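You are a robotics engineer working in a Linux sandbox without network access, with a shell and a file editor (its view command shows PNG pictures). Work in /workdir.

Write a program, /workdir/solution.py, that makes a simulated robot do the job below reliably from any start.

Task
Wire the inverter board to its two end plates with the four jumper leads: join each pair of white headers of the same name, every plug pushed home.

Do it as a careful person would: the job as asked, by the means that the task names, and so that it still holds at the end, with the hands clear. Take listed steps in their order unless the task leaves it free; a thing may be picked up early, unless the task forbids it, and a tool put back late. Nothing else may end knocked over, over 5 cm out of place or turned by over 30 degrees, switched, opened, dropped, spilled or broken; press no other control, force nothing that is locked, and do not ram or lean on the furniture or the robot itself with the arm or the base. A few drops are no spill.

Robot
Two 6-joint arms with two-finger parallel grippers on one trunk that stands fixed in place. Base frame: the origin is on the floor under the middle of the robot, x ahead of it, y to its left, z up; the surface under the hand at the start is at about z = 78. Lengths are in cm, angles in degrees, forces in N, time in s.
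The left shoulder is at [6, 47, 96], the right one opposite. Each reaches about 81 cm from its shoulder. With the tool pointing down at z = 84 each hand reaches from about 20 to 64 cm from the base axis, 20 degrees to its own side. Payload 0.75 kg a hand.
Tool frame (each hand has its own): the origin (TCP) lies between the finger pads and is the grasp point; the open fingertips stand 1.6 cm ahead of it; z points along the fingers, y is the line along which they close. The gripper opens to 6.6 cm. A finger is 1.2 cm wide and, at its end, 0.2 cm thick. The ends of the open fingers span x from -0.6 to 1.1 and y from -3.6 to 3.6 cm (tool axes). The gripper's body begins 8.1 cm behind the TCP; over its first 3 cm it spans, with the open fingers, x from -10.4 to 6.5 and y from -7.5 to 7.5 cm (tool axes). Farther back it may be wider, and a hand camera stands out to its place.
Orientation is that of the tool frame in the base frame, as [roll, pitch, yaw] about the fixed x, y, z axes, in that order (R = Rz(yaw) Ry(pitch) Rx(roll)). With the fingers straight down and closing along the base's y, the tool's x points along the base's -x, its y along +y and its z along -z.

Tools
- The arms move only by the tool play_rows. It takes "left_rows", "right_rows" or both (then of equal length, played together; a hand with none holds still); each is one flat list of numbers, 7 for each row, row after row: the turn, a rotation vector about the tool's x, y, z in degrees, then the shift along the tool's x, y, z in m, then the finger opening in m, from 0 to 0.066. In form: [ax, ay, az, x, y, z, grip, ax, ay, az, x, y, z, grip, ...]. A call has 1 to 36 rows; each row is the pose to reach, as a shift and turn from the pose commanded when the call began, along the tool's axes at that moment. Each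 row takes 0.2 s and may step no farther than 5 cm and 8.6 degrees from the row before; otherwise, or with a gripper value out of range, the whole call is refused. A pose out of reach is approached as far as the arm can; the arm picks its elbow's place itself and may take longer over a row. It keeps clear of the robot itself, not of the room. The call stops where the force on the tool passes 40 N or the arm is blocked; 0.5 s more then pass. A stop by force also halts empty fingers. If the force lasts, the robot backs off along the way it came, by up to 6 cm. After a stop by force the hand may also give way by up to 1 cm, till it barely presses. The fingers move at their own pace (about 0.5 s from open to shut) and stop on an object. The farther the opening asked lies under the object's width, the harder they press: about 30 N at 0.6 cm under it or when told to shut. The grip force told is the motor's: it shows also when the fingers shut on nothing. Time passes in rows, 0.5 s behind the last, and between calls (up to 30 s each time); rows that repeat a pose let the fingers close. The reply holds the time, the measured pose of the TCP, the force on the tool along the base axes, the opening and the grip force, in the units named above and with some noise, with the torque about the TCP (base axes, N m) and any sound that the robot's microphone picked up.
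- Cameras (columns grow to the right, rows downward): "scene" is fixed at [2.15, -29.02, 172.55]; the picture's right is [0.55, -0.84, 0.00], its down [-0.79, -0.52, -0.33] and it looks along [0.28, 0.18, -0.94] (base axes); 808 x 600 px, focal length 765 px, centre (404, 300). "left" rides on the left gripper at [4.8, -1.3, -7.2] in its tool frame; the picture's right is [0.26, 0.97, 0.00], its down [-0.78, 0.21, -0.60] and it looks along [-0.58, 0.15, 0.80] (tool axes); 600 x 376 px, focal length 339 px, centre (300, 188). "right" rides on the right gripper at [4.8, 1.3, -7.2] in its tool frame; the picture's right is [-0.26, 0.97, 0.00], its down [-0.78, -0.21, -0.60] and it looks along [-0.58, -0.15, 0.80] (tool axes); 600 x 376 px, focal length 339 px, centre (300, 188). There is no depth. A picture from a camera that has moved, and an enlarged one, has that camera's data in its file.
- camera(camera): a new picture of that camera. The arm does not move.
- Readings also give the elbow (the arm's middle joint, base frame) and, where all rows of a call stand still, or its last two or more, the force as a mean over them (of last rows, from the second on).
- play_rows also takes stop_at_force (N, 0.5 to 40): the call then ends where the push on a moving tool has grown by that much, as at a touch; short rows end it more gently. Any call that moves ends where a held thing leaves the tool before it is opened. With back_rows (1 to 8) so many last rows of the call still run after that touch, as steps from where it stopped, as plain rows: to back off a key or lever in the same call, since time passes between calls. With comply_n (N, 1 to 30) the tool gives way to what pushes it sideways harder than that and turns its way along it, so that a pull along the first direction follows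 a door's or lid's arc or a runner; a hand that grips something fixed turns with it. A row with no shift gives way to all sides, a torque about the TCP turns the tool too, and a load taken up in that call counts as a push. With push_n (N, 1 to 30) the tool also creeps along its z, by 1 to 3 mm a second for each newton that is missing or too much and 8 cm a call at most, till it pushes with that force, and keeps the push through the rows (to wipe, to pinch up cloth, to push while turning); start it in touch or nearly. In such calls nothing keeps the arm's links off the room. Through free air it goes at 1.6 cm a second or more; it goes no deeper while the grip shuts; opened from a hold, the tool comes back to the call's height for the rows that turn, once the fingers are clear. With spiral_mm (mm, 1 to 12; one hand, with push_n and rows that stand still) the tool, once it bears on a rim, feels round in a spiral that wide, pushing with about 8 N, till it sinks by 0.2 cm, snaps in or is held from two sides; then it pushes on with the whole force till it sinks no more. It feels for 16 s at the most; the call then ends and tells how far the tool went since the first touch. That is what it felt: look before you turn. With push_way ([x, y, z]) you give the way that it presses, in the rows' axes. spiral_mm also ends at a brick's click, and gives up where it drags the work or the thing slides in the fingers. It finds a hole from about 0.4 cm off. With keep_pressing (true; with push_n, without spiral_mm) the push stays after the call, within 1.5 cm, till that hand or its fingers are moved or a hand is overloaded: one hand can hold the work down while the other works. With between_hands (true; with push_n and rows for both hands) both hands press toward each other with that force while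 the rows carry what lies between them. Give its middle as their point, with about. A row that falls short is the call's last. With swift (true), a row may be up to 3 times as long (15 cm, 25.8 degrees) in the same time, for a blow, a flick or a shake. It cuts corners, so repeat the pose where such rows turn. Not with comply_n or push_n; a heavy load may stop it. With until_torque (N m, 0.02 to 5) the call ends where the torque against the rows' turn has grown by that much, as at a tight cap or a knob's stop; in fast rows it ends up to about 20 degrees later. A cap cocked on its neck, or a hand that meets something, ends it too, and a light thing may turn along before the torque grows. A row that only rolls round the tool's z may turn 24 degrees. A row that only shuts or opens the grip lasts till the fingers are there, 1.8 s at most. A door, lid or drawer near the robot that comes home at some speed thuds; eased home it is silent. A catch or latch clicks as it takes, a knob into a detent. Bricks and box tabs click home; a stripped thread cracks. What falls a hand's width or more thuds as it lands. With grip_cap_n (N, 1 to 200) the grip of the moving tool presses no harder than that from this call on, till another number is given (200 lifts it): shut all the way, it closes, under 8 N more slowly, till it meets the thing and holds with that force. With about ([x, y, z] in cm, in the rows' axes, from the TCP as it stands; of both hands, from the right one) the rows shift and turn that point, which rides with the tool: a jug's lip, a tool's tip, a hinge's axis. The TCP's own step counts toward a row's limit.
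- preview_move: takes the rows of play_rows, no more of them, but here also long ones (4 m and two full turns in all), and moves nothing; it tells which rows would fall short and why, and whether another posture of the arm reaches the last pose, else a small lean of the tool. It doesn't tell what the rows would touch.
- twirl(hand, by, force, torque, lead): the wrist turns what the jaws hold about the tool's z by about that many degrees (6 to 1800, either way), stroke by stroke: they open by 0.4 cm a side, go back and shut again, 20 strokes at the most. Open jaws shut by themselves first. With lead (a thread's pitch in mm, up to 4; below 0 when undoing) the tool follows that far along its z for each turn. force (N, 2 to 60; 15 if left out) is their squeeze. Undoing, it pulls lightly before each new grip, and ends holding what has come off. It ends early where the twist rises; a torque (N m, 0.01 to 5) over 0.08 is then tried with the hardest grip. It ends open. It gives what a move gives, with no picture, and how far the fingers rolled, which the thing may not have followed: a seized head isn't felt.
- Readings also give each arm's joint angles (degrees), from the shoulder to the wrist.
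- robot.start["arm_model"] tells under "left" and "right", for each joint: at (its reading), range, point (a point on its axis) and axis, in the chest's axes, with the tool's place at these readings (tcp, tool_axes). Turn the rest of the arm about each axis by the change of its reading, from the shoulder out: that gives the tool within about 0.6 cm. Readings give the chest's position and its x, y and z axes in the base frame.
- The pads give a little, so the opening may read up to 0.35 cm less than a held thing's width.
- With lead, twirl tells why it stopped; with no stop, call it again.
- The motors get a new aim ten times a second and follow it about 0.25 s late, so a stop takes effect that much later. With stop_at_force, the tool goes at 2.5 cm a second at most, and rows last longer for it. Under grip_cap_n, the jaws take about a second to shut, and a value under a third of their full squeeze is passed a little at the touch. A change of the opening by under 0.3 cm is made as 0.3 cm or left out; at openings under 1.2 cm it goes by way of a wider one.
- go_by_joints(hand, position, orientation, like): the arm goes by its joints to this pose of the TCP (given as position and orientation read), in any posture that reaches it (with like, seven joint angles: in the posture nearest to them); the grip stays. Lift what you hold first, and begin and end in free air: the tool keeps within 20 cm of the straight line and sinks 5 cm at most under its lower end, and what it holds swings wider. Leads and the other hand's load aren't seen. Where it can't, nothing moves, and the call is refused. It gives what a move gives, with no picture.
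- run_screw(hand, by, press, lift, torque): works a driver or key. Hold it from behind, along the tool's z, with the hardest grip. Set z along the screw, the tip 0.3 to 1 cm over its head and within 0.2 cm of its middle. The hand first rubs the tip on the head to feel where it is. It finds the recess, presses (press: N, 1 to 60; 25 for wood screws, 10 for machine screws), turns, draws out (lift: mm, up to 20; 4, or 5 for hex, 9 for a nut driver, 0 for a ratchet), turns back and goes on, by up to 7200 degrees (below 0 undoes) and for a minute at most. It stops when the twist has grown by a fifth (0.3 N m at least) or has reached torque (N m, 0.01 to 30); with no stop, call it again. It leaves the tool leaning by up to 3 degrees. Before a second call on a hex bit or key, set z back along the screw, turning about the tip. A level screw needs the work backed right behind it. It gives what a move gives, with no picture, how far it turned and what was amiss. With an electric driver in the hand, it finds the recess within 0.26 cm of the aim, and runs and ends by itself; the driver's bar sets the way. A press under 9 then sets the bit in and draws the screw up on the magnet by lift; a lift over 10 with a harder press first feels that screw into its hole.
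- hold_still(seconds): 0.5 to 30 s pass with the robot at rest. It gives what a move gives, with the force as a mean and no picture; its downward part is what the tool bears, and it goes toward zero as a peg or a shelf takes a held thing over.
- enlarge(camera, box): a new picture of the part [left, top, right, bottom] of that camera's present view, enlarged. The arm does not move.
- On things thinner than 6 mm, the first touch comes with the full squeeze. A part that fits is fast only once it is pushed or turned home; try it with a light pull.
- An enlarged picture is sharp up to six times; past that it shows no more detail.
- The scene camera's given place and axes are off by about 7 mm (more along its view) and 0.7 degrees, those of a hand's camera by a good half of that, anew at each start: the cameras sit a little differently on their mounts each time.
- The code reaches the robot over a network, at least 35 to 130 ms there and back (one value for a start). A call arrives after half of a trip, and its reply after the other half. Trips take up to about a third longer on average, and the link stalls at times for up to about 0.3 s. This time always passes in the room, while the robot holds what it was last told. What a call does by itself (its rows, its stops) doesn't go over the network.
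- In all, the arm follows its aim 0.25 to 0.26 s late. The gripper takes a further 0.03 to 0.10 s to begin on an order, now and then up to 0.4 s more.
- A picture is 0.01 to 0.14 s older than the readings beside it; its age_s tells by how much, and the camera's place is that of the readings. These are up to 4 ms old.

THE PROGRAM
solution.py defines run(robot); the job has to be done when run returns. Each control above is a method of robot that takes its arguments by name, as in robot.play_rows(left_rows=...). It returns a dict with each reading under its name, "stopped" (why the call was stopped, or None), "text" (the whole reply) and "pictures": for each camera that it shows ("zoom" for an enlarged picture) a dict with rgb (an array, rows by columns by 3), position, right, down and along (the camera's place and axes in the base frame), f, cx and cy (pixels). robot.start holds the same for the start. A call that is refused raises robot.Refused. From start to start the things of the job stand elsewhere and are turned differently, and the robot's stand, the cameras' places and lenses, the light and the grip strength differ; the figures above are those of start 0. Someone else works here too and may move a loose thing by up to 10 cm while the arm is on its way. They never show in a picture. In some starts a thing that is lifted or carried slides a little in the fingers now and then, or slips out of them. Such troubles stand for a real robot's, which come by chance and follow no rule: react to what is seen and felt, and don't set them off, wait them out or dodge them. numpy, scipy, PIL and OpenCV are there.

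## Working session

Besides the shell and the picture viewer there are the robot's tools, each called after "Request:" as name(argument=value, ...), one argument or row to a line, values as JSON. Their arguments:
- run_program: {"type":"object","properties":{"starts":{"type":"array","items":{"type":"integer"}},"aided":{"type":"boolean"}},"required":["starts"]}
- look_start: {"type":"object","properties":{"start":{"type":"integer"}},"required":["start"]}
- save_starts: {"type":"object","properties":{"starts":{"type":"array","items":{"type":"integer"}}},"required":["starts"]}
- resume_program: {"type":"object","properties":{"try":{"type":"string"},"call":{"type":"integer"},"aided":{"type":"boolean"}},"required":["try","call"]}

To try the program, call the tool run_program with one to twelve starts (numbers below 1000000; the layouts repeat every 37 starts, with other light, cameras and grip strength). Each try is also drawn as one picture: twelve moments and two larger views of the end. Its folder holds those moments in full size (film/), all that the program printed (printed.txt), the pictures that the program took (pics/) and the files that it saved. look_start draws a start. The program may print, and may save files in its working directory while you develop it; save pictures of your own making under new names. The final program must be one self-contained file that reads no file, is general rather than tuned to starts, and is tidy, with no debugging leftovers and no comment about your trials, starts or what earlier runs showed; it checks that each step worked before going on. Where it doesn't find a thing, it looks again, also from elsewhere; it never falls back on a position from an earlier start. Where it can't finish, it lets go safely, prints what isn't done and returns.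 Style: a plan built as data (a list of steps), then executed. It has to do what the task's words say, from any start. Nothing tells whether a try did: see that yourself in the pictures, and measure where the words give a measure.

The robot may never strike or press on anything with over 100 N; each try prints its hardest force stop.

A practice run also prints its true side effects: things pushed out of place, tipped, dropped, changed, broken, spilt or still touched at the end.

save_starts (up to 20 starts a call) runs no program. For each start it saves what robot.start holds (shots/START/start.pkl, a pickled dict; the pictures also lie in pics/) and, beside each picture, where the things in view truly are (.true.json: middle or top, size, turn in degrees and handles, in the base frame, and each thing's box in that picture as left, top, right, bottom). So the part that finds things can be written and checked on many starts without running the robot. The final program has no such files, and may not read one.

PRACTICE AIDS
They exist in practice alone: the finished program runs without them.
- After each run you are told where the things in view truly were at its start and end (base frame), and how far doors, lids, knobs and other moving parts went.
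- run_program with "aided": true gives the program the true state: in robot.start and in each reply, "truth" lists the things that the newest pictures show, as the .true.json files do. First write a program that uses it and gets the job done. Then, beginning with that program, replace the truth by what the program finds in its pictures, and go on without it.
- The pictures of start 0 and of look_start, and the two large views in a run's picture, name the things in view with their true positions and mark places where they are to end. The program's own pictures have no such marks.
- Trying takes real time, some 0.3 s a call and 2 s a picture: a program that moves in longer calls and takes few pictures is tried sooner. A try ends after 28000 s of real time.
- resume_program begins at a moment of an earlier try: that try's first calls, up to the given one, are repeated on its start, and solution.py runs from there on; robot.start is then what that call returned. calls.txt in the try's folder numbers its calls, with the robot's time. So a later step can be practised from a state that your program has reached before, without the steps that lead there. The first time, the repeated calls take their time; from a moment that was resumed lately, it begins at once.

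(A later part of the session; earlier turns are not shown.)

```bash
cd /workdir && ls src && wc -l src/*.py && cat runs/051_start61/trace.txt | head -300
```

```text
10_base.py
20_arm.py
30_vision.py
35_shapes.py
40_hand.py
50_jig.py
55_leads.py
70_station.py
72_take.py
74_plug.py
76_ends.py
80_plan.py
90_dev.py
  105 src/10_base.py
  224 src/20_arm.py
  233 src/30_vision.py
   62 src/35_shapes.py
   83 src/40_hand.py
   75 src/50_jig.py
  191 src/55_leads.py
  162 src/70_station.py
  152 src/72_take.py
  296 src/74_plug.py
  161 src/76_ends.py
  100 src/80_plan.py
  101 src/90_dev.py
 1945 total
[7] jig 0.98 [41.66 -7.49 81.14  0.61  0.39  4.41]
[11] face 0.98 [39.47 -6.92 80.96 -0.25  0.62  4.72]
[11] votes [ 1.56 -1.47]
[18] jig 0.94 [39.24 -5.78 81.47  4.01 -1.01 -0.12]
[22] face 0.99 [38.28 -6.61 80.69  3.92  0.45 -0.2 ]
[22] votes [ 1.74 -0.42]
[30] jig 0.85 [41.53 -6.12 80.83  0.97 -0.6   4.42]
[30] leads 6 [(array([-8., 17.]), 2, 0.82, 0), (array([-6., 11.]), 2, 0.7, 0)]
[30] options [(5.41, array([-16.33,  11.19]), False), (2.02, array([-1.47, 24.95]), False), (5.02, array([-6.72,  0.83]), False), (1.85, array([-7.69, 21.38]), False)]
[30] grasp 0.35 38 0
[32] fingers 0.95 [ 0.51  0.09 -0.63 -0.39 -0.25  0.34]
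[33] plug 0.92 [ 0.92  1.21 -0.6  -1.29  1.84 -3.66]
[33] grasp -0.21 38 0
[35] plug 0.95 [-0.11 -0.14 -0.14  0.34  0.03 -0.05]
[38] plug 0.95 [-0.03 -0.   -0.02 -0.    0.13  0.  ]
[38] landed [ 0.01  0.06 -0.06]
[39] grip 0.95 33.0
[40] held 0.93 [ 0.11  0.06  0.09 -0.23  0.18  0.03]
[46] held 0.86 [ 0.    0.    0.   -0.32  0.04  0.44]
[47] header 0.92 [ 0.5  -0.25  0.54 -1.6  -1.21 -0.28]
[50] header 0.97 [ 0.08 -0.14 -0.05 -0.23  0.61 -0.11]
[52] tip [-0.13  0.22  0.9 ] [-6.29  8.95  0.69] 0.95 38 [-5.7  7.2  3.8]
[54] tip [-0.06  0.07  0.69] [-5.92  9.    0.45] 0.95 38 [-4.8  9.2  3. ]
[56] tip [-0.1  -0.07  0.05] [-6.21  9.02  0.68] 0.95 38 [-1.6  2.4  3.9]
[59] tip [-0.04  0.01 -0.15] [-5.93  9.17  0.54] 0.94 38 [-2.7  8.1  6.2]
[61] tip [-0.03  0.   -0.24] [-0.15  0.24  0.03] 0.95 37 [-4.3  8.7  6.6]
[63] tip [ 0.05  0.01 -0.4 ] [ 0.41 -0.7  -0.07] 0.94 38 [-7.2  8.3 15.8]
[63] pushed 4 False 0.83 0.09 False
[65] tip [ 0.03  0.01 -0.69] [0.13 0.71 0.06] 0.95 37 [-2.9  1.8 14.1]
[65] pushed 9 False 0.57 -0.31 False
[67] tip [ 0.05  0.01 -0.89] [-0.23 -0.05  0.38] 0.94 37 [ 1.6 -2.3 17. ]
[67] pushed 14 True 0.39 0.16 False
[72] seat 0.95 [ 0.05  0.08 -0.   -0.26 -0.05 -0.35] 0.01 0.82 [ 67.04 153.97 144.94]
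[75] jig 0.94 [39.13 -6.64 80.83 -0.53 -0.97  4.47] [0 1 2 3 4 5 6]
[76] ends [(array([35.67, -2.43, 79.2 ]), array([-0.36, -0.6 , -0.71]), array([-0.92,  0.1 ,  0.38]), 0.86)] [-3.15  4.49 -1.53]
[76] grasp 0.25 48 8
[78] plug 0.81 [ 1.13  0.37 -0.05 -0.22  0.14  0.  ]
[78] grasp -0.55 48 8
[80] plug 0.90 [-0.06 -0.03 -0.   -0.17 -0.03 -0.36]
[83] plug 0.84 [ 0.03 -0.09  0.   -0.01  0.5   0.07]
[83] landed [-0.07  0.06 -0.07]
[84] grip 0.97 33.0
[85] held 0.86 [0.02 0.04 0.01 3.26 0.43 1.39]
[88] held 0.81 [ 0.03 -0.   -0.01  0.02  0.25 -0.39]
[89] header 0.97 [ 0.11 -0.04  0.15 -0.99 -0.12  0.44]
[92] header 0.97 [ 0.08 -0.12 -0.07  0.03  0.32  0.  ]
[94] tip [-0.08  0.33  0.63] [-5.1   8.9   0.42] 0.91 47 [-6.7 12.4  2.9]
[96] tip [-0.07 -0.01  0.73] [-5.84  8.81  0.29] 0.94 47 [-4.9 10.2  1.9]
[98] tip [-0.16 -0.09  0.02] [-6.18  9.39  0.93] 0.95 47 [-0.2  0.5  6.4]
[101] tip [-0.01 -0.   -0.09] [-5.39  8.91  0.74] 0.93 47 [ 0.6 -2.2  6.5]
[104] tip [-0.02 -0.01 -0.16] [-5.67  9.04  0.68] 0.94 47 [  2.2 -10.    1.4]
[106] tip [-0.01  0.   -0.22] [ 0.27 -0.13 -0.08] 0.91 47 [-5.6 14.6  7.4]
[108] tip [ 0.03  0.01 -0.39] [ 1.55 -0.43  0.14] 0.94 47 [-1.9 -1.1 14. ]
[108] pushed 4 False 0.75 -0.08 False
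[110] tip [ 0.04  0.01 -0.5 ] [ 1.15 -0.18  0.04] 0.94 47 [ 1.2 -7.5 10. ]
[110] pushed 9 False 0.64 -0.28 False
[112] tip [ 0.06  0.01 -0.52] [-0.15 -0.11  0.12] 0.93 46 [ 1.  -6.9 14. ]
[112] pushed 14 False 0.64 -0.23 True
[118] tip [ 0.05  0.02 -0.9 ] [-0.17 -0.38  0.22] 0.91 47 [ 2.5 -6.4 15.6]
[118] pushed 19 True 0.23 -0.18 False
[123] seat 0.93 [-0.01  0.09 -0.02 -0.06 -0.27 -0.12] 0.0 0.81 [ 57.08 128.17 124.5 ]
[131] jig 0.83 [41.49 -6.11 80.83  0.95 -0.46  4.44]
[131] leads 4 [(array([-8., 17.]), 2, 0.82, 0)]
[131] options [(6.26, array([-16.33,  11.2 ]), False), (7.81, array([-16.33,  11.2 ]), True), (3.58, array([-1.47, 24.94]), False), (2.27, array([-1.47, 24.94]), True)]
[131] grasp 0.36 15 0
[133] plug 0.94 [ 0.87  1.72  0.95  1.56  1.94 -1.04]
[133] grasp 0.09 15 0
[135] plug 0.83 [-0.03 -0.01 -0.13  0.41  1.42 -0.47]
[138] plug 0.95 [-0.11  0.   -0.01  0.18  0.74  0.53]
[138] landed [ 0.09 -0.    0.04]
[139] grip 0.95 33.7
[153] jig 0.84 [41.5  -6.05 80.81  0.96 -0.49  4.43]
[153] leads 4 [(array([-12.,  20.]), 2, 0.8, 0)]
[153] options [(4.73, array([-16.37,  10.42]), False), (0.51, array([-9.03, 29.69]), False)]
[153] grasp 0.0 42 0
[155] plug 0.92 [ 1.07  2.21  0.67 -1.34  0.82 -3.42]
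[155] grasp -0.8 42 0
[157] plug 0.93 [-0.23 -0.09 -0.12  0.6   0.31 -0.32]
[160] plug 0.94 [-0.01  0.01 -0.02  0.06  0.1  -0.03]
[160] landed [ 0.15  0.1  -0.07]
[161] grip 0.95 32.6
[162] held 0.92 [ 0.16  0.11  0.15 -0.32  0.49 -0.18]
[168] held 0.84 [ 0.01 -0.    0.07  0.21  2.35 -0.33]
[169] header 0.92 [ 0.45  0.28  0.45 -1.31 -0.14 -0.05]
[172] header 0.95 [ 0.1  -0.13 -0.02 -0.33  0.53 -0.21]
[174] tip [-0.08  0.35  0.7 ] [-5.93  8.75  0.4 ] 0.93 39 [-4.8  8.7  4.4]
[176] tip [0.   0.22 0.54] [-5.61  8.86  0.6 ] 0.94 39 [-4.1 10.7  2.3]
[178] tip [-0.13  0.01  0.52] [-5.93  9.26  0.48] 0.95 39 [ 1.6 -3.9 -4.1]
[180] tip [-0.1  0.  -0. ] [-5.88  9.02  0.2 ] 0.95 39 [-0.7 -2.5  5.7]
[183] tip [ 0.    0.   -0.17] [-5.73  9.74  0.5 ] 0.95 38 [ 0.4 -1.9  7.3]
[185] tip [-0.01  0.01 -0.26] [ 0.03 -0.04  0.11] 0.93 38 [-3.1 10.6  5.3]
[187] tip [ 0.02  0.   -0.41] [ 0.34 -0.1  -0.09] 0.95 38 [-4.1  3.7 14.8]
[187] pushed 4 False 0.94 -0.05 False
[189] tip [ 0.05  0.01 -0.88] [ 0.28 -0.3   0.01] 0.95 38 [-1.3 -0.6 14.3]
[189] pushed 9 True 0.48 -0.1 False
[194] seat 0.95 [-0.01  0.08  0.02 -0.05 -0.32 -0.21] 0.01 0.81 [ 62.81 142.85 139.85]
[197] jig 0.97 [38.82 -6.68 80.71 -0.57 -0.51  4.4 ] [1 2 3 4 5 6 7]
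[198] ends [(array([35.67, -6.41, 79.17]), array([-0.29, -0.6 , -0.74]), array([-0.95,  0.09,  0.3 ]), 0.93)] [-3.14  0.53 -1.51]
[198] grasp 0.25 48 8
[200] plug 0.85 [ 1.09  0.34 -0.09 -0.25  0.5   0.46]
[200] grasp -0.55 48 8
[202] plug 0.88 [-0.07  0.   -0.02  0.23 -0.11 -0.74]
[205] plug 0.90 [ 0.05 -0.09  0.02 -0.03  0.51  0.18]
[205] landed [-0.06  0.17  0.  ]
[206] grip 0.97 33.2
[207] held 0.91 [-0.    0.13  0.1   3.5   1.35  1.21]
[210] held 0.91 [-0.01  0.    0.    0.   -0.01 -0.26]
[211] header 0.97 [ 0.05 -0.14  0.17 -1.04 -0.13  0.12]
[214] header 0.95 [ 0.01 -0.07 -0.02 -0.13  0.38 -0.07]
[216] tip [-0.19  0.36  0.59] [-5.23  9.3   0.53] 0.93 46 [-8.2 16.7  3. ]
[218] tip [ 0.01 -0.08  0.77] [-6.05  8.61  0.65] 0.95 46 [-6.7 16.7  1.9]
[220] tip [-0.04  0.01 -0.06] [-4.27  9.27  1.44] 0.94 46 [-0.3  1.7  6. ]
[223] tip [-0.02 -0.   -0.23] [-5.68  9.2   0.75] 0.95 46 [  4.6 -11.1   3.4]
[225] tip [-0.    0.01 -0.25] [ 0.39 -0.34  0.17] 0.92 46 [-2.4  3.5  6.5]
[227] tip [ 0.05  0.01 -0.36] [ 1.37 -0.49  0.38] 0.96 46 [-5.4  8.3 13.7]
[227] pushed 4 False 0.81 -0.18 False
[229] tip [ 0.03  0.01 -0.38] [ 0.48 -0.19  0.38] 0.96 46 [  1.8 -10.5  10.5]
[229] pushed 9 False 0.76 -0.37 True
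[235] tip [ 0.02  0.01 -0.88] [-0.12 -0.26  0.55] 0.93 47 [  4.6 -11.2  10.6]
[235] pushed 14 True 0.25 -0.3 False
[240] seat 0.93 [-0.01  0.07 -0.03 -0.09 -0.17  0.03] 0.01 0.78 [ 57.28 129.1  125.12]
[254] jig 0.97 [39.56 -6.04 82.59  3.54 -2.25 -0.23]
[254] leads 4 [(array([-10., -20.]), 2, 0.81, 0), (array([ -4., -16.]), 2, 0.74, 0)]
[254] options [(0.47, array([ -6.76, -30.04]), False), (4.62, array([-12.54, -10.1 ]), False), (1.33, array([ -2.61, -25.83]), False), (6.08, array([-5.28, -5.25]), False), (6.22, array([-5.28, -5.25]), True)]
[254] grasp 0.02 42 0
[256] fingers 0.96 [-0.11  0.12  0.75 -0.17 -0.71 -0.04]
[257] plug 0.84 [-1.85  0.83  0.58 -0.71 -6.06  0.75]
[257] grasp 1.96 26 0
[259] plug 0.95 [ 0.44 -0.44 -0.11 -0.46  4.    0.17]
[261] plug 0.96 [-0.05  0.1  -0.    0.44 -3.2   0.2 ]
[264] plug 0.97 [ 0.15 -0.06  0.12 -0.29  1.03  0.11]
[264] landed [-0.07  0.04 -0.12]
[265] grip 0.95 33.1
[266] held 0.97 [-0.02  0.01 -0.03  0.5   1.32  0.36]
[272] held 0.85 [-0.   -0.   -0.    0.44 -0.   -0.51]
[273] header 0.79 [-0.77 -1.67 -1.3   1.9  -0.12 -0.78]
[276] header 0.97 [ 0.42 -0.33 -0.08 -1.09  2.6  -0.07]
[278] tip [-0.15 -0.08  0.32] [ 5.58  9.22 -0.52] 0.96 24 [-5.4 -5.4  4.6]
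[280] tip [-0.05  0.01 -0.04] [ 5.46  8.45 -0.56] 0.95 25 [-6.6 -6.4 10.1]
[283] mating 0.89 [ 0.07 -0.01 -0.03  1.    4.84  0.88]
[283] tip [-0.   -0.   -0.15] [ 4.73 13.35 -0.93] 0.95 20 [-7.  -6.4 13.2]
header 8: the right hand cannot reach [ 36.5 -27.   82. ]; trying again
[283] TROUBLE again the right hand cannot reach [ 36.5 -27.   82. ]
[288] held 0.77 [ 0.03  0.    0.02 -0.48  2.55  0.14]
[289] header 0.85 [-0.3  -2.03 -1.45  0.83  1.46  0.47]
header 8: the right hand cannot reach [ 31.6 -26.6  83.8]; trying again
[289] TROUBLE again the right hand cannot reach [ 31.6 -26.6  83.8]
[294] held 0.73 [ 0.12  0.01  0.02 -0.01 -0.02  0.61]
[295] header 0.82 [-0.53 -2.06 -1.38 -2.71  1.33  0.39]
[298] header 0.57 [ 0.35 -0.2   0.02  0.65 -0.11 -2.32]
[300] held 0.81 [-0.12 -0.01 -0.02 -0.26  0.11 -0.63]
[301] header 0.87 [ 0.43 -0.2  -0.17  3.27  0.27 -0.58]
header 8: the right hand cannot reach [ 31.8 -26.8  83.7]; trying again
[301] TROUBLE again the right hand cannot reach [ 31.8 -26.8  83.7]
[306] held 0.71 [ 0.1   0.01  0.01  0.01 -0.02  0.52]
[307] header 0.86 [-0.18 -2.19 -1.45  0.63  1.67  0.45]
header 8: the right hand cannot reach [ 31.9 -26.9  83.8]; trying again
[307] TROUBLE again the right hand cannot reach [ 31.9 -26.9  83.8]
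[312] held 0.71 [ 0.02  0.    0.   -0.16 -0.03  0.11]
[313] header 0.83 [-0.28 -2.18 -1.44  0.66  1.51  0.52]
header 8: the right hand cannot reach [ 31.8 -26.9  83.8]; trying again
[313] TROUBLE again the right hand cannot reach [ 31.8 -26.9  83.8]
[318] held 0.72 [-0.01  0.   -0.   -0.04 -0.14 -0.1 ]
[319] header 0.85 [-0.21 -2.21 -1.47  0.59  1.51  0.39]
first_end ('right', 0): the right hand cannot reach [ 31.8 -26.9  83.8]
[319] TROUBLE the right hand cannot reach [ 31.8 -26.9  83.8]
[336] jig 0.98 [38.73 -5.45 82.06  4.35 -0.87 -0.25]
[336] leads 4 [(array([ -7., -20.]), 2, 0.7, 0), (array([ -3., -15.]), 2, 0.62, 0)]
[336] options [(6.76, array([ -7.37, -30.25]), False), (17.62, array([ -3.59, -10.45]), False), (1.2, array([ -2.62, -25.79]), False), (6.43, array([-5.31, -5.19]), False)]
[336] grasp 0.33 38 0
[338] plug 0.83 [-1.84  0.38  0.63 -1.2  -3.83 -0.49]
[338] grasp 2.04 26 0
[340] plug 0.95 [ 0.33 -0.22  0.02 -0.47  4.33  1.07]
[342] plug 0.96 [ 0.04  0.1   0.02  0.41 -4.29  0.13]
[345] plug 0.97 [ 0.16 -0.11  0.11 -0.26  1.    0.26]
[345] landed [-0.05  0.06 -0.16]
[346] grip 0.95 33.4
[347] held 0.96 [-0.02  0.04 -0.05  0.1   1.17  0.18]
[353] held 0.82 [ 0.   -0.   -0.    0.44  0.04 -0.44]
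[354] header 0.79 [-0.61 -1.64 -1.43  2.11 -0.12 -0.26]
[357] header 0.93 [ 0.28 -0.36  0.08 -1.22  2.4  -0.35]
[359] tip [-0.11 -0.01  0.46] [ 5.46  8.57 -0.4 ] 0.94 24 [-5.1 -5.4  5.4]
[361] tip [-0.08  0.01  0.02] [ 5.04  9.12 -0.56] 0.92 24 [-8.1 -5.9 12.9]
[364] mating 0.87 [ 0.07 -0.02 -0.03  1.66  5.57  0.19]
[364] tip [ 0.07 -0.01  0.03] [ 4.09 13.82 -0.25] 0.95 19 [-6.7 -2.7 18.1]
header 8: the right hand cannot reach [ 36.5 -27.   82. ]; trying again
[364] TROUBLE again the right hand cannot reach [ 36.5 -27.   82. ]
[369] held 0.72 [ 0.08  0.01  0.02 -0.66  2.62  0.53]
[370] header 0.84 [-0.53 -2.01 -1.39  0.61  1.82 -0.04]
header 8: the right hand cannot reach [ 31.5 -26.5  83.9]; trying again
[370] TROUBLE again the right hand cannot reach [ 31.5 -26.5  83.9]
[375] held 0.73 [ 0.09  0.01  0.01 -0.07  0.02  0.46]
[376] header 0.81 [-0.49 -2.06 -1.36 -2.85  1.09  0.58]
[379] header 0.95 [ 0.34 -0.25  0.01  3.29  1.01 -1.41]
header 8: the right hand cannot reach [ 36.5 -27.3  82.8]; trying again
[379] TROUBLE again the right hand cannot reach [ 36.5 -27.3  82.8]
[384] held 0.73 [-0.    0.   -0.   -0.18 -0.07 -0.  ]
[385] header 0.83 [-0.4  -2.14 -1.38  0.43  1.63 -0.09]
header 8: the right hand cannot reach [ 31.7 -26.7  83.9]; trying again
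[385] TROUBLE again the right hand cannot reach [ 31.7 -26.7  83.9]
[390] held 0.70 [-0.01  0.   -0.   -0.21 -0.4  -0.04]
[391] header 0.83 [-0.49 -2.09 -1.35 -2.47  1.36  0.34]
[394] header 0.56 [ 0.34 -0.15 -0.01  0.24 -1.13 -2.04]
[396] held 0.76 [-0.1  -0.   -0.01 -0.17  0.63 -0.65]
[397] header 0.87 [ 0.33 -0.18 -0.2   2.93  0.51 -0.8 ]
header 8: the right hand cannot reach [ 31.8 -26.7  83.7]; trying again
[397] TROUBLE again the right hand cannot reach [ 31.8 -26.7  83.7]
[402] held 0.72 [ 0.1   0.01  0.02  0.05 -0.2   0.52]
[403] header 0.86 [-0.18 -2.19 -1.48  0.69  1.4   0.42]
first_end ('right', 0): the right hand cannot reach [ 31.9 -26.8  83.8]
[403] TROUBLE the right hand cannot reach [ 31.9 -26.8  83.8]
[421] jig 0.98 [39.99 -6.65 82.41  2.74 -2.86 -0.23]
[421] leads 4 [(array([ -6., -22.]), 2, 0.7, 0), (array([ -3., -15.]), 2, 0.62, 0)]
[421] options [(7.04, array([ -7.67, -31.02]), False), (8.15, array([ -7.67, -31.02]), True), (4.84, array([ -6.76, -11.2 ]), False), (7.0, array([-4.65, -5.55]), False), (7.84, array([ -3.83, -25.67]), True)]
[421] grasp 0.3 38 0
[423] plug 0.82 [-0.61  1.37 -1.3  -2.6   0.25 -0.44]
[423] grasp 0.93 26 0
[425] plug 0.95 [ 0.08 -0.11  0.25  0.26  1.65 -2.72]
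[428] plug 0.96 [-0.05 -0.08 -0.21 -0.27  0.23  0.14]
[428] landed [0.07 0.09 0.11]
[429] grip 0.95 32.9
[430] held 0.96 [ 0.01  0.08 -0.16 -0.28  0.54  0.22]
[436] held 0.87 [ 0.   -0.    0.   -0.36  1.02  0.55]
[437] header 0.87 [-0.4  -1.34 -1.37  1.25  1.88 -0.29]
[440] header 0.95 [ 0.07 -0.18  0.09 -0.04  0.98 -0.22]
[442] tip [-0.08  0.04  0.35] [ 5.44  8.36 -0.67] 0.95 25 [-3.6 -7.4  5.7]
[444] tip [0.05 0.   0.02] [ 5.24  7.9  -0.38] 0.94 26 [-5.6 -2.9 11.3]
[446] tip [0.05 0.   0.  ] [ 4.72  8.06 -0.69] 0.95 26 [-7.5 -7.7 11.8]
[448] tip [ 0.19 -0.01 -0.14] [-0.64 -0.53 -0.64] 0.88 26 [ -8.6 -12.3  16.1]
[453] tip [-0.08 -0.25  0.58] [ 6.16 10.24 -1.28] 0.95 25 [ 4.4  7.7 -8.4]
[455] tip [ 0.02 -0.16  0.33] [ 5.2   8.   -0.54] 0.95 25 [-1.1 -2.2  2.7]
[457] tip [-0.11 -0.11  0.23] [ 5.15  8.05 -0.65] 0.95 26 [-0.5 -0.9 -8.4]
[459] tip [0.05 0.   0.03] [ 5.63  8.47 -0.4 ] 0.95 27 [-6.2 -8.2  8.5]
[461] tip [0.06 0.   0.03] [ 5.3   8.24 -0.39] 0.95 27 [-10.9 -10.4  15.7]
[466] mating 0.95 [ 0.07  0.01  0.02 -0.49  3.24  0.66]
[466] tip [-0.16  0.07  0.71] [ 6.26 12.2  -1.14] 0.94 24 [ 3.2  7.9 -8.2]
[468] tip [0.06 0.02 0.02] [ 5.37  8.24 -0.29] 0.95 24 [-0.1 -1.9  8. ]
[470] tip [0.1  0.02 0.02] [ 5.13  7.3  -0.31] 0.95 25 [-10.3  -9.9  15.9]
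[472] tip [ 0.09  0.   -0.09] [-0.59 -1.31  0.42] 0.89 25 [ -8.9 -10.5  15.2]
header 6: the plug does not enter the header; trying again
[475] TROUBLE again the plug does not enter the header
[480] held 0.86 [ 0.08  0.01  0.02 -0.72  2.91  1.1 ]
[481] header 0.89 [-0.42 -1.38 -1.36  1.21  1.82 -0.25]
[484] header 0.94 [ 0.14 -0.28  0.05 -0.26  1.03 -0.48]
[486] tip [-0.02 -0.02  0.31] [ 5.35  8.33 -0.36] 0.96 23 [-4.6 -7.3  5.7]
[488] mating 0.92 [-0.06 -0.   -0.01  0.24 -1.36 -0.61]
[488] tip [0.03 0.   0.02] [ 5.38  7.34 -0.02] 0.93 24 [-7.3 -6.  13.3]
[490] tip [0.06 0.01 0.02] [ 4.86  7.68 -0.39] 0.95 25 [-12.3 -10.6  11. ]
[492] tip [ 0.19 -0.01 -0.1 ] [-0.36  0.39  0.15] 0.88 25 [ -9.6 -12.3  16. ]
[497] mating 0.90 [ 0.09  0.01  0.02 -0.6   2.95  0.81]
[497] tip [-0.14 -0.16  0.56] [ 6.2  12.03 -1.55] 0.95 22 [ 3.1  8.  -9.1]
[499] tip [0.05 0.14 0.51] [ 6.76  8.72 -0.13] 0.96 22 [1.4 0.5 4.1]
[501] tip [0.16 0.06 0.61] [ 6.1   8.85 -0.98] 0.95 22 [-0.9 -4.2 -0.8]
[503] tip [0.04 0.21 0.62] [ 6.03  8.41 -0.65] 0.95 22 [ 3.   6.2 -6.7]
[505] mating 0.95 [-0.06 -0.01 -0.01  0.28 -0.77 -0.58]
[505] tip [-0.01  0.19  0.01] [5.67 8.03 0.25] 0.95 23 [-2.4 -1.4  9.5]
[508] tip [0.05 0.19 0.01] [ 5.26  8.41 -0.3 ] 0.95 23 [-6.7 -5.2 17.3]
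[511] tip [0.06 0.18 0.02] [ 5.89  7.77 -0.33] 0.94 24 [-9.6 -8.7 14.9]
[514] tip [ 0.08 -0.    0.04] [ 4.85  8.84 -0.63] 0.95 23 [-7.1 -4.8 19. ]
[516] tip [ 0.09 -0.    0.03] [ 4.72  8.92 -0.62] 0.95 23 [-8.7 -3.8 19. ]
[521] mating 0.95 [ 0.13  0.01  0.03 -0.89  2.76  1.02]
[521] tip [-0.18  0.24  0.78] [ 6.52 11.75 -1.41] 0.95 20 [ 1.  7. -3.]
[523] mating 0.95 [-0.11 -0.01 -0.03  0.47 -1.8  -0.93]
[523] tip [0.2  0.16 0.07] [5.47 6.71 0.35] 0.94 22 [-1.5 -1.7  9.6]
header 6: the plug does not enter the header; trying again
[526] TROUBLE again the plug does not enter the header
[531] held 0.78 [ 0.03  0.    0.01 -0.52  1.38  0.21]
[532] header 0.90 [-0.33 -1.58 -1.38  0.9   1.93 -0.43]
[535] header 0.91 [ 0.12 -0.14  0.05 -0.05  0.97 -0.37]
[537] mating 0.87 [ 0.07  0.01  0.01 -0.39  0.16  0.59]
[537] tip [-0.26  0.    0.31] [ 5.97  8.68 -1.34] 0.93 20 [-3.8 -6.5  5. ]
[539] mating 0.92 [-0.08 -0.   -0.02  0.49 -1.52 -0.94]
[539] tip [-0.01 -0.   -0.08] [5.28 7.49 0.25] 0.92 22 [-2.1  0.4  8.2]
[542] tip [ 0.02 -0.   -0.2 ] [ 5.2   7.95 -0.25] 0.95 23 [-6.9 -8.4 14.1]
[544] tip [ 0.11 -0.02 -0.3 ] [-0.55  3.22 -0.13] 0.88 23 [ -5.  -10.2  10. ]
[546] tip [-0.02  0.01 -0.46] [-0.5   2.99  0.73] 0.88 22 [-4.8 -4.1 18. ]
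[546] pushed 4 False 0.49 1.63 False
[548] tip [-0.02  0.01 -0.47] [0.07 2.83 0.43] 0.91 22 [ -7.1 -13.   27.4]
[548] pushed 9 False 0.5 2.33 True
[554] tip [-0.08  0.01 -0.66] [-0.16  3.74  0.93] 0.89 22 [ 0.  -4.3 25.5]
[554] pushed 14 False 0.3 2.57 False
[556] tip [-0.08  0.02 -0.7 ] [-0.29  3.77  1.13] 0.89 22 [ -3.6 -12.4  32.6]
[556] pushed 19 False 0.24 3.15 False
[558] tip [-0.12  0.02 -0.78] [-0.72  2.92  1.21] 0.87 23 [  0.8 -10.5  32.1]
[558] pushed 24 True 0.17 3.44 False
[560] tip [-0.06  0.02 -0.58] [-0.68  1.98  1.25] 0.72 24 [-2.6 -5.3  2.9]
[560] pushed 28 True 0.34 3.15 False
[565] seat 0.83 [-0.06  0.03  0.15 -0.07  1.09 -0.47] 0.02 0.85 [ 98.94 211.55 215.49]
[570] renew 0.31 0.44 [ 0.16  0.21 -0.22 -0.34  0.32  0.5 ]
[572] jig 0.81 [38.16 -7.06 80.57  2.87 -1.37 -0.81] [6 7]
[573] ends [(array([ 33.52, -32.33,  77.12]), array([-0.42, -0.9 , -0.11]), array([-0.89,  0.39,  0.23]), 0.74)] [ -4.62 -24.02  -3.28]
[574] ends [(array([ 34.73, -25.72,  78.23]), array([-0.32,  0.18, -0.93]), array([-0.84, -0.51,  0.19]), 0.86)] [ -3.45 -17.4   -2.17]
[574] grasp 0.27 48 0
[576] plug 0.85 [-0.38 -2.34 -1.27  4.2  -3.23  1.74]
[576] grasp -0.2 48 0
[578] plug 0.81 [0.41 0.01 0.3  0.35 2.62 1.83]
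[580] plug 0.83 [-0.26  0.07 -0.33  0.26 -1.09 -0.43]
[582] plug 0.83 [ 0.05  0.    0.1  -0.29 -0.13  0.2 ]
[585] plug 0.84 [0.39 0.02 0.31 0.14 1.59 0.2 ]
[585] landed [-0.34 -0.04 -0.24]
```

```bash
cd /workdir && cat src/74_plug.py
```

```text
    # ---- plugging in

    def held_lean(self):
        return np.degrees(np.arctan2(self.held[2, 2], -self.held[2, 0]))

    def cocked(self, tip, upright=False):
        """The tool pose that has the nose's tip there, with its far outer corner the lowest, or else upright.

        Where the plug has turned in the fingers, the tool follows it no farther than its least lean.
        """
        sign = self.hand.sign
        tip = np.multiply(tip, [1, sign, 1])
        short = self.least_lean - self.held_lean()
        if upright:
            tilt = frame(SEATED[:3, :3]) @ turn_about(PIVOT - NOSE_TIP, Y, max(short, 0))
        else:
            tilt = turn(Y, max(9, short)) @ turn(X, -6 * sign) @ frame(SEATED[:3, :3])
        return self.target @ shift(tip) @ tilt @ shift(-NOSE_TIP) @ inverse(self.held)

    def find_least_lean(self):
        """The flattest that the tool may lie with the plug in the header."""
        for lean in range(20, 70, 2):
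            T = self.target @ SEATED @ grasp(lean)
            if self.hand.reach(T) > 6 and self.hand.room(inverse(self.jig) @ T, FIXTURES) > 0.9:
                return lean
        raise Trouble('the header is out of reach')

    def see_header(self, slot, back, wide):
        """Measure the header's pose from so far back along the line of sight; tells whether it was found."""
        hand, shape = self.hand, jig_shape(SLOTS[slot], self.plugged)
        near = self.cocked([0, 0, 0.4])
        self.carry(shift(back * unit((near @ hand.camera)[:3, 3] - place(self.target, -0.5 * Z))) @ near)
        if hand.unsure:
            hand.renew_aim()
        if wide:
            self.see_held()
        views = [hand.look()] + ([] if wide else [hand.look(place(self.target, -0.5 * Z), 2.5)])
        for view, corners in itertools.product(views, (PLUG_BODY, PLUG_NOSE)):
            view.hide(place(view.tool @ self.held, corners))
        ray = unit(self.target[:3, 3] - views[0].eye)
        spread = (-2, -1, 0, 1, 2) if wide else (0,)
        starts = [nudge(self.target, np.r_[ray * 0.8 * i, ray * np.radians(2.5 * j)]) for i in spread for j in spread]
        best = max((fit(views[:1], shape, T, (1, 3), (0.2, 0.15, 0.1, 0.06, 0.03))
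                    for T in seek(views[0], shape, starts, 2.8 if wide else 0.8, 4)), key=lambda f: f.score)
        if not wide:
            best = fit(views, shape, best.pose, (0.5, 1), (0.05, 0.03, 0.02))
        DBG('header', views[-1], shape, best, inverse(self.target) @ best.pose)
        if best.score > 0.68:
            self.target = best.pose
        return best.score > 0.68

    def find_header(self, slot):
        """Find the header in a wide search, then measure it from nearer."""
        for back in 7, 9, 5:
            if self.see_header(slot, back, True) and self.see_header(slot, 5, False):
                return
        raise Trouble('the header is not where it was seen')

    def see_mating(self, depth=0.03):
        """Measure the held plug and the header in one picture; gives the nose's tip in the header's frame."""
        hand = self.hand
        self.feel_held()
        view = hand.look((place(self.target, -0.9 * Z) + place(hand.pose @ self.held, -0.8 * Z)) / 2, 2.8)
        plug = view.tool @ self.held
        shape = [PLUG[0], PLUG[2], Part('nose', PLUG_NOSE, behind=['body'], keep=lambda p: place(
            inverse(self.target) @ plug, p)[:, 2] > 0.45)]
        for pitches in (0,), (-24, -12, 0, 12, 24):
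            starts = seek(view, shape, [plug @ turn_about(PIVOT, Y, pitch) for pitch in pitches], 0.6, 2)
            held = max((fit([view], shape, T, (0.15, (3, 6, 3)), (0.1, 0.06, 0.04, 0.02), axes=plug[:3, :3])
                        for T in starts), key=lambda f: f.merit)
            if held.score > 0.7:
                break
        DBG('mating', view, shape, held, inverse(plug) @ held.pose)
        if held.support('stripe') < 0.5:
            raise Trouble('the plug in the fingers cannot be made out')
        self.held = inverse(view.tool) @ held.pose
        for corners in PLUG_BODY, PLUG_NOSE:
            view.hide(place(held.pose, corners))
        header = self.fit_header(view, self.target, 0.4, (0.3, 0.3, depth), 0.2)
        if header.score < 0.85:
            wider = self.fit_header(view, self.target, 1.2, (1, 1, 0.2), 2)
            header = wider if wider.score > max(0.75, header.score + 0.05) else header
        if header.score > 0.5:
            self.target = header.pose
        DBG('tip', place(inverse(self.target) @ held.pose, NOSE_TIP), show(inverse(self.target) @ held.pose @ inverse(SEATED))[3:], header.score, round(self.held_lean()), hand.force)
        return place(inverse(self.target) @ held.pose, NOSE_TIP) * [1, hand.sign, 1]

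    @staticmethod
    def fit_header(view, header, reach, *sigma):
        """One header, moved mostly across the line of sight."""
        shape = [Part('header', HEADER)]
        return fit([view], shape, seek(view, shape, [header], reach)[0], sigma, (0.08, 0.05, 0.03, 0.02),
                   prior=header, axes=axes_from(Y, header[:3, 3] - view.eye))

    def held_tilt(self):
        """Degrees by which the held plug's top leans away from the robot."""
        return -np.degrees(self.target[:3, 0] @ self.hand.pose[:3, :3] @ self.held[:3, 2])

    def push(self, tip, force, upright=False, rows=4):
        """Bring the nose's tip toward a place, pushing with this force."""
        force = self.target[:3, :3] @ np.multiply(force, [1, self.hand.sign, 1])
        point = place(self.held, PIVOT if upright else NOSE_TIP)
        self.hand.bear(self.cocked(tip, upright), force, point, rows)

    def enter(self, bias):
        """Dip a corner of the nose into the mouth, slide it to the mouth's far wall and let it sink.

        bias is how far to aim off, learnt from the misses. Gives the place of the tip, or None.
        """
        start = np.array([-0.17, -0.04, 0.0])
        for height in 0.8, 0.6, 0.6, 0.6:
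            self.carry(self.cocked(start + bias + height * Z), pace=0.8)
            miss = np.abs(self.see_mating() - start - bias)[:2].max()
            if miss < 0.2:
                break
        if miss > 0.55:
            raise Astray('the wire holds the plug back')
        self.push(start + bias, [0, 0, -1.0], rows=5)
        tip = self.see_mating()
        if tip[2] > 0.12:
            self.push(start + bias - 0.1 * Z, [0, 0, -2.0])
            tip = self.see_mating()
        lean = self.held_lean()
        for force in 0.8, 1.4, 2.0, 2.6:
            if tip[2] < -0.15 and np.abs(tip[:2]).max() < 0.3:
                return tip
            if not (-0.5 < tip[0] < (0.12 if tip[2] < 0.05 else -0.06) and -0.3 < tip[1] < (0.25 if force < 1 else 0.1)):
                bias[:2] += 0.4 * (start - tip)[:2] * (force < 1)
                return None
            short = [tip[0] < 0.02 and tip[2] > -0.1 and self.held_lean() > lean - 2.5, tip[1] < -0.06]
            if any(short):
                self.push([min(tip[0] + 0.15 * short[0], 0.03), 0, -0.1], [force * short[0], (force + 0.7) * short[1], -0.7], rows=3)
            self.push([min(tip[0] + 0.1 * short[0], 0), 0, -0.3], [0, 0, -2.0], rows=2)
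            tip = self.see_mating()
            if not any(short):
                break
        return tip if tip[2] < 0.03 and abs(tip[1]) < 0.08 and abs(tip[0]) < 0.25 else None

    def right_plug(self, tip):
        """Stand the plug up in the mouth; tells whether it is in. A pull turns it back between the fingers."""
        for pull in 0, 2, 3.5, 5.5, 8:
            self.push([np.clip(tip[0], -0.15, 0.05), 0, -0.4], [-pull, 0, -max(2.5, 0.6 * pull)], True, 6)
            tip = self.see_mating()
            if tip[2] > -0.05 or self.held_tilt() < 5:
                break
        if tip[2] > -0.17 or np.abs(tip[:2]).max() > 0.3:
            return False
        ray = place(inverse(self.target), (self.hand.pose @ self.hand.camera)[:3, 3])
        self.target = self.target @ shift(ray * tip[0] / ray[0])
        return True

    def push_in(self):
        """Push the plug in, drawing it upright and swaying it where it sticks; tells whether it snapped home."""
        hand, snapped, stuck, depth, pull = self.hand, False, False, 0.0, 0.0
        self.least_lean = max(self.least_lean, self.held_lean() - 2)
        for force in PUSHES:
            pull = np.clip(0.5 * (pull + self.held_tilt()), -0.4, 5)
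            pressed_on = snapped
            with contextlib.suppress(Stopped):
                for push in [(*sway, -12) for sway in SWAYS if stuck] + [(-pull, 0, -force)]:
                    self.push([0, 0, -0.9], push, True, 3)
                    snapped |= hand.heard('snap')
            snapped |= hand.heard('snap')
            depth, before = -self.see_mating(0.005)[2], depth
            stuck = depth < min(0.6, before + 0.1) and not snapped
            over_rim = place(inverse(self.target) @ hand.pose @ hand.fingers, [0.75, 0, 1.6])[2]
            DBG('pushed', force, snapped, over_rim, pull, stuck)
            if pressed_on or hand.unsure or over_rim < 0.05 or depth > 0.83 and (snapped or force > 15):
                break
        return snapped and depth > 0.6

    def see_seat(self, header, reach):
        """How far the plug in a header stands over its seat, or None where there is none; and the header's pose."""
        hand, reaches = self.hand, (0.1, 0.06, 0.04, 0.02)
        distance = gap(hand.pose @ hand.camera, header)[0]
        view = hand.look(header[:3, 3], float(np.clip(0.3 * distance / max(reach, 1), 1.5, 6)))
        tie = dict(sigma=((0.5, 0.5, 0.05 * reach), 0.7), axes=axes_from(Y, header[:3, 3] - view.eye))
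        starts = [seek(view, socketed(height), [header @ shift(height * Z) @ SEATED], reach)[0] for height in (0, 0.3, 0.6)]
        plug = max((fit([view], [PLUG[0], PLUG[2]], T, reaches=reaches, **tie) for T in starts), key=lambda f: f.merit)
        face = np.array([[(0.43, y, z) for z in np.linspace(-0.7, -0.15, 5)] for y in (0, -0.34, 0.34)])
        shades = lookup(view.channels[GREEN], view.pixels(place(plug.pose, face))).mean(1)
        view.hide(place(plug.pose, PLUG_BODY))
        starts = [plug.pose @ inverse(SEATED) @ shift(-height * Z) for height in np.arange(0, 0.9, 0.15)]
        socket = max((fit([view], [Part('header', HEADER)], T, reaches=reaches, **tie) for T in starts), key=lambda f: f.merit)
        eye, stripe = place(inverse(socket.pose), [view.eye, place(plug.pose, STRIPE.mean(0))])
        seated = place(SEATED, STRIPE.mean(0))
        height = (eye + (stripe - eye) * (seated - eye)[0] / (stripe - eye)[0] - seated)[2]
        DBG('seat', view, [Part('header', HEADER)], socket, inverse(header) @ socket.pose, height, plug.score, list(shades))
        if min(plug.score, socket.score) > 0.45 and shades[0] < 0.92 * shades[1:].min() and -0.2 < height < 0.9:
            return height, socket.pose
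        return None, header

    def grip_in_header(self, slot, height):
        """Take hold of the plug that stands so high in the header last seen."""
        plug = self.take(self.target @ shift(height * Z) @ SEATED, 2.0, slot, socketed(height))
        self.target = plug @ inverse(SEATED) @ shift(-height * Z)
        self.jig = levelled(self.target) @ shift(-SLOTS[slot] * Y)
        self.origin = None

    def lift(self, height):
        self.hand.relax()
        self.carry(shift(height * Z) @ self.hand.pose, pace=0.4)

    def set_in(self, slot, bias):
        """Find a header, and try a few times to set the held plug upright in its mouth."""
        self.target = self.header(slot)
        self.least_lean = self.find_least_lean()
        self.find_header(slot)
        for _ in range(3):
            tip = self.enter(bias)
            if tip is not None and self.right_plug(tip):
                return
            self.lift(0.9)
        raise Trouble('the plug does not enter the header')

    def plug_in(self, slot):
        """Put the held plug, which is near the header, into it and see that it is home.

        A bent lead topples when it is put down, so the plug stays in the fingers from one try to the next.
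        """
        bias = np.zeros(3)
        for tries_left in reversed(range(ENTRIES)):
            try:
                self.set_in(slot, bias)
                break
            except Trouble as trouble:
                if self.held is None or not tries_left:
                    raise
                print(f'header {slot + 1}: {trouble}; trying again')
                DBG('TROUBLE again', str(trouble))
                self.lift(1.6)
        self.plugged[slot], self.origin = False, None
        self.plugged[slot] = self.push_in()
        self.let_go()
        self.jig = levelled(self.target) @ shift(-SLOTS[slot] * Y)
        self.seat(slot)

    def seat(self, slot):
        """With the hand before the header: see that its plug is home, and push it again if it is not."""
        for pushes_left in 3, 2, 1, 0:
            for reach in 0.6, 1.5, 3.0:
                height, self.target = self.see_seat(self.target, reach)
                self.hand.retreat(2.0)
                if height is not None:
                    break
            if height is None or height < HOME or not pushes_left:
                break
            self.plugged[slot] = False
            self.grip_in_header(slot, height)
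            self.least_lean = self.find_least_lean()
            self.see_mating()
            self.plugged[slot] = self.push_in()
            self.let_go()
        if height is None and not self.plugged[slot]:
            del self.plugged[slot]
            raise Trouble('the plug has not stayed in the header')
        self.plugged[slot] = height is None or height < HOME

    def revisit(self, slot):
        """Go to a header whose plug may not be home, and see to it."""
        self.target = self.header(slot)
        self.travel(self.target @ SEATED @ grasp(46) @ shift(-5 * Z), 2.0)
        self.target = self.see_seat(self.target, 3.0)[1]
        self.seat(slot)

    def inspect(self):
        """Look along this side's headers; gives the slots whose plugs are not seen to be home."""
        for veer, slant in FACINGS:
            jig = self.face_headers(veer, slant)[1]
            if jig is not None:
                heights = {slot: self.see_seat(jig @ shift(SLOTS[slot] * Y), 0.6)[0] for slot in self.slots if slot in self.plugged}
                return [slot for slot, height in heights.items() if height is None or height > HOME]
        raise Trouble('the headers are not where they were seen')

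    def pull_out(self, slot):
        """Take a plug out of its header again."""
        hand = self.hand
        self.target = self.header(slot)
        self.grip_in_header(slot, 0.0)
        tool, flat = hand.pose, self.header(slot) @ frame(axes_from(Z, hand.sign * Y), [-8, 6 * hand.sign, 0.5 - RIM])
        straight = [(0, 0, force) for force in (*PUSHES, 32)]
        pulls = straight[:4] + [(*sway, 19) for sway in SWAYS] + straight[4:]
        with contextlib.suppress(Stopped):
            for force in pulls:
                hand.bear(shift(0.6 * Z) @ tool, np.array(force, float), place(self.held, PIVOT), 3)
                DBG('pulled', force, offset(tool, hand.pose)[:3], hand.width)
                if hand.heard('pop') or hand.pose[2, 3] - tool[2, 3] > 1.5:
                    break
        if not hand.heard('pop') and (hand.width < 0.55 or hand.pose[2, 3] - tool[2, 3] < 1.5):
            self.let_go()
            raise Trouble('the plug does not come out')
        del self.plugged[slot]
        self.origin = flat @ grasp(40) @ inverse(hand.fingers), flat
        self.carry(shift(3 * Z) @ tool)
        self.see_held()
```

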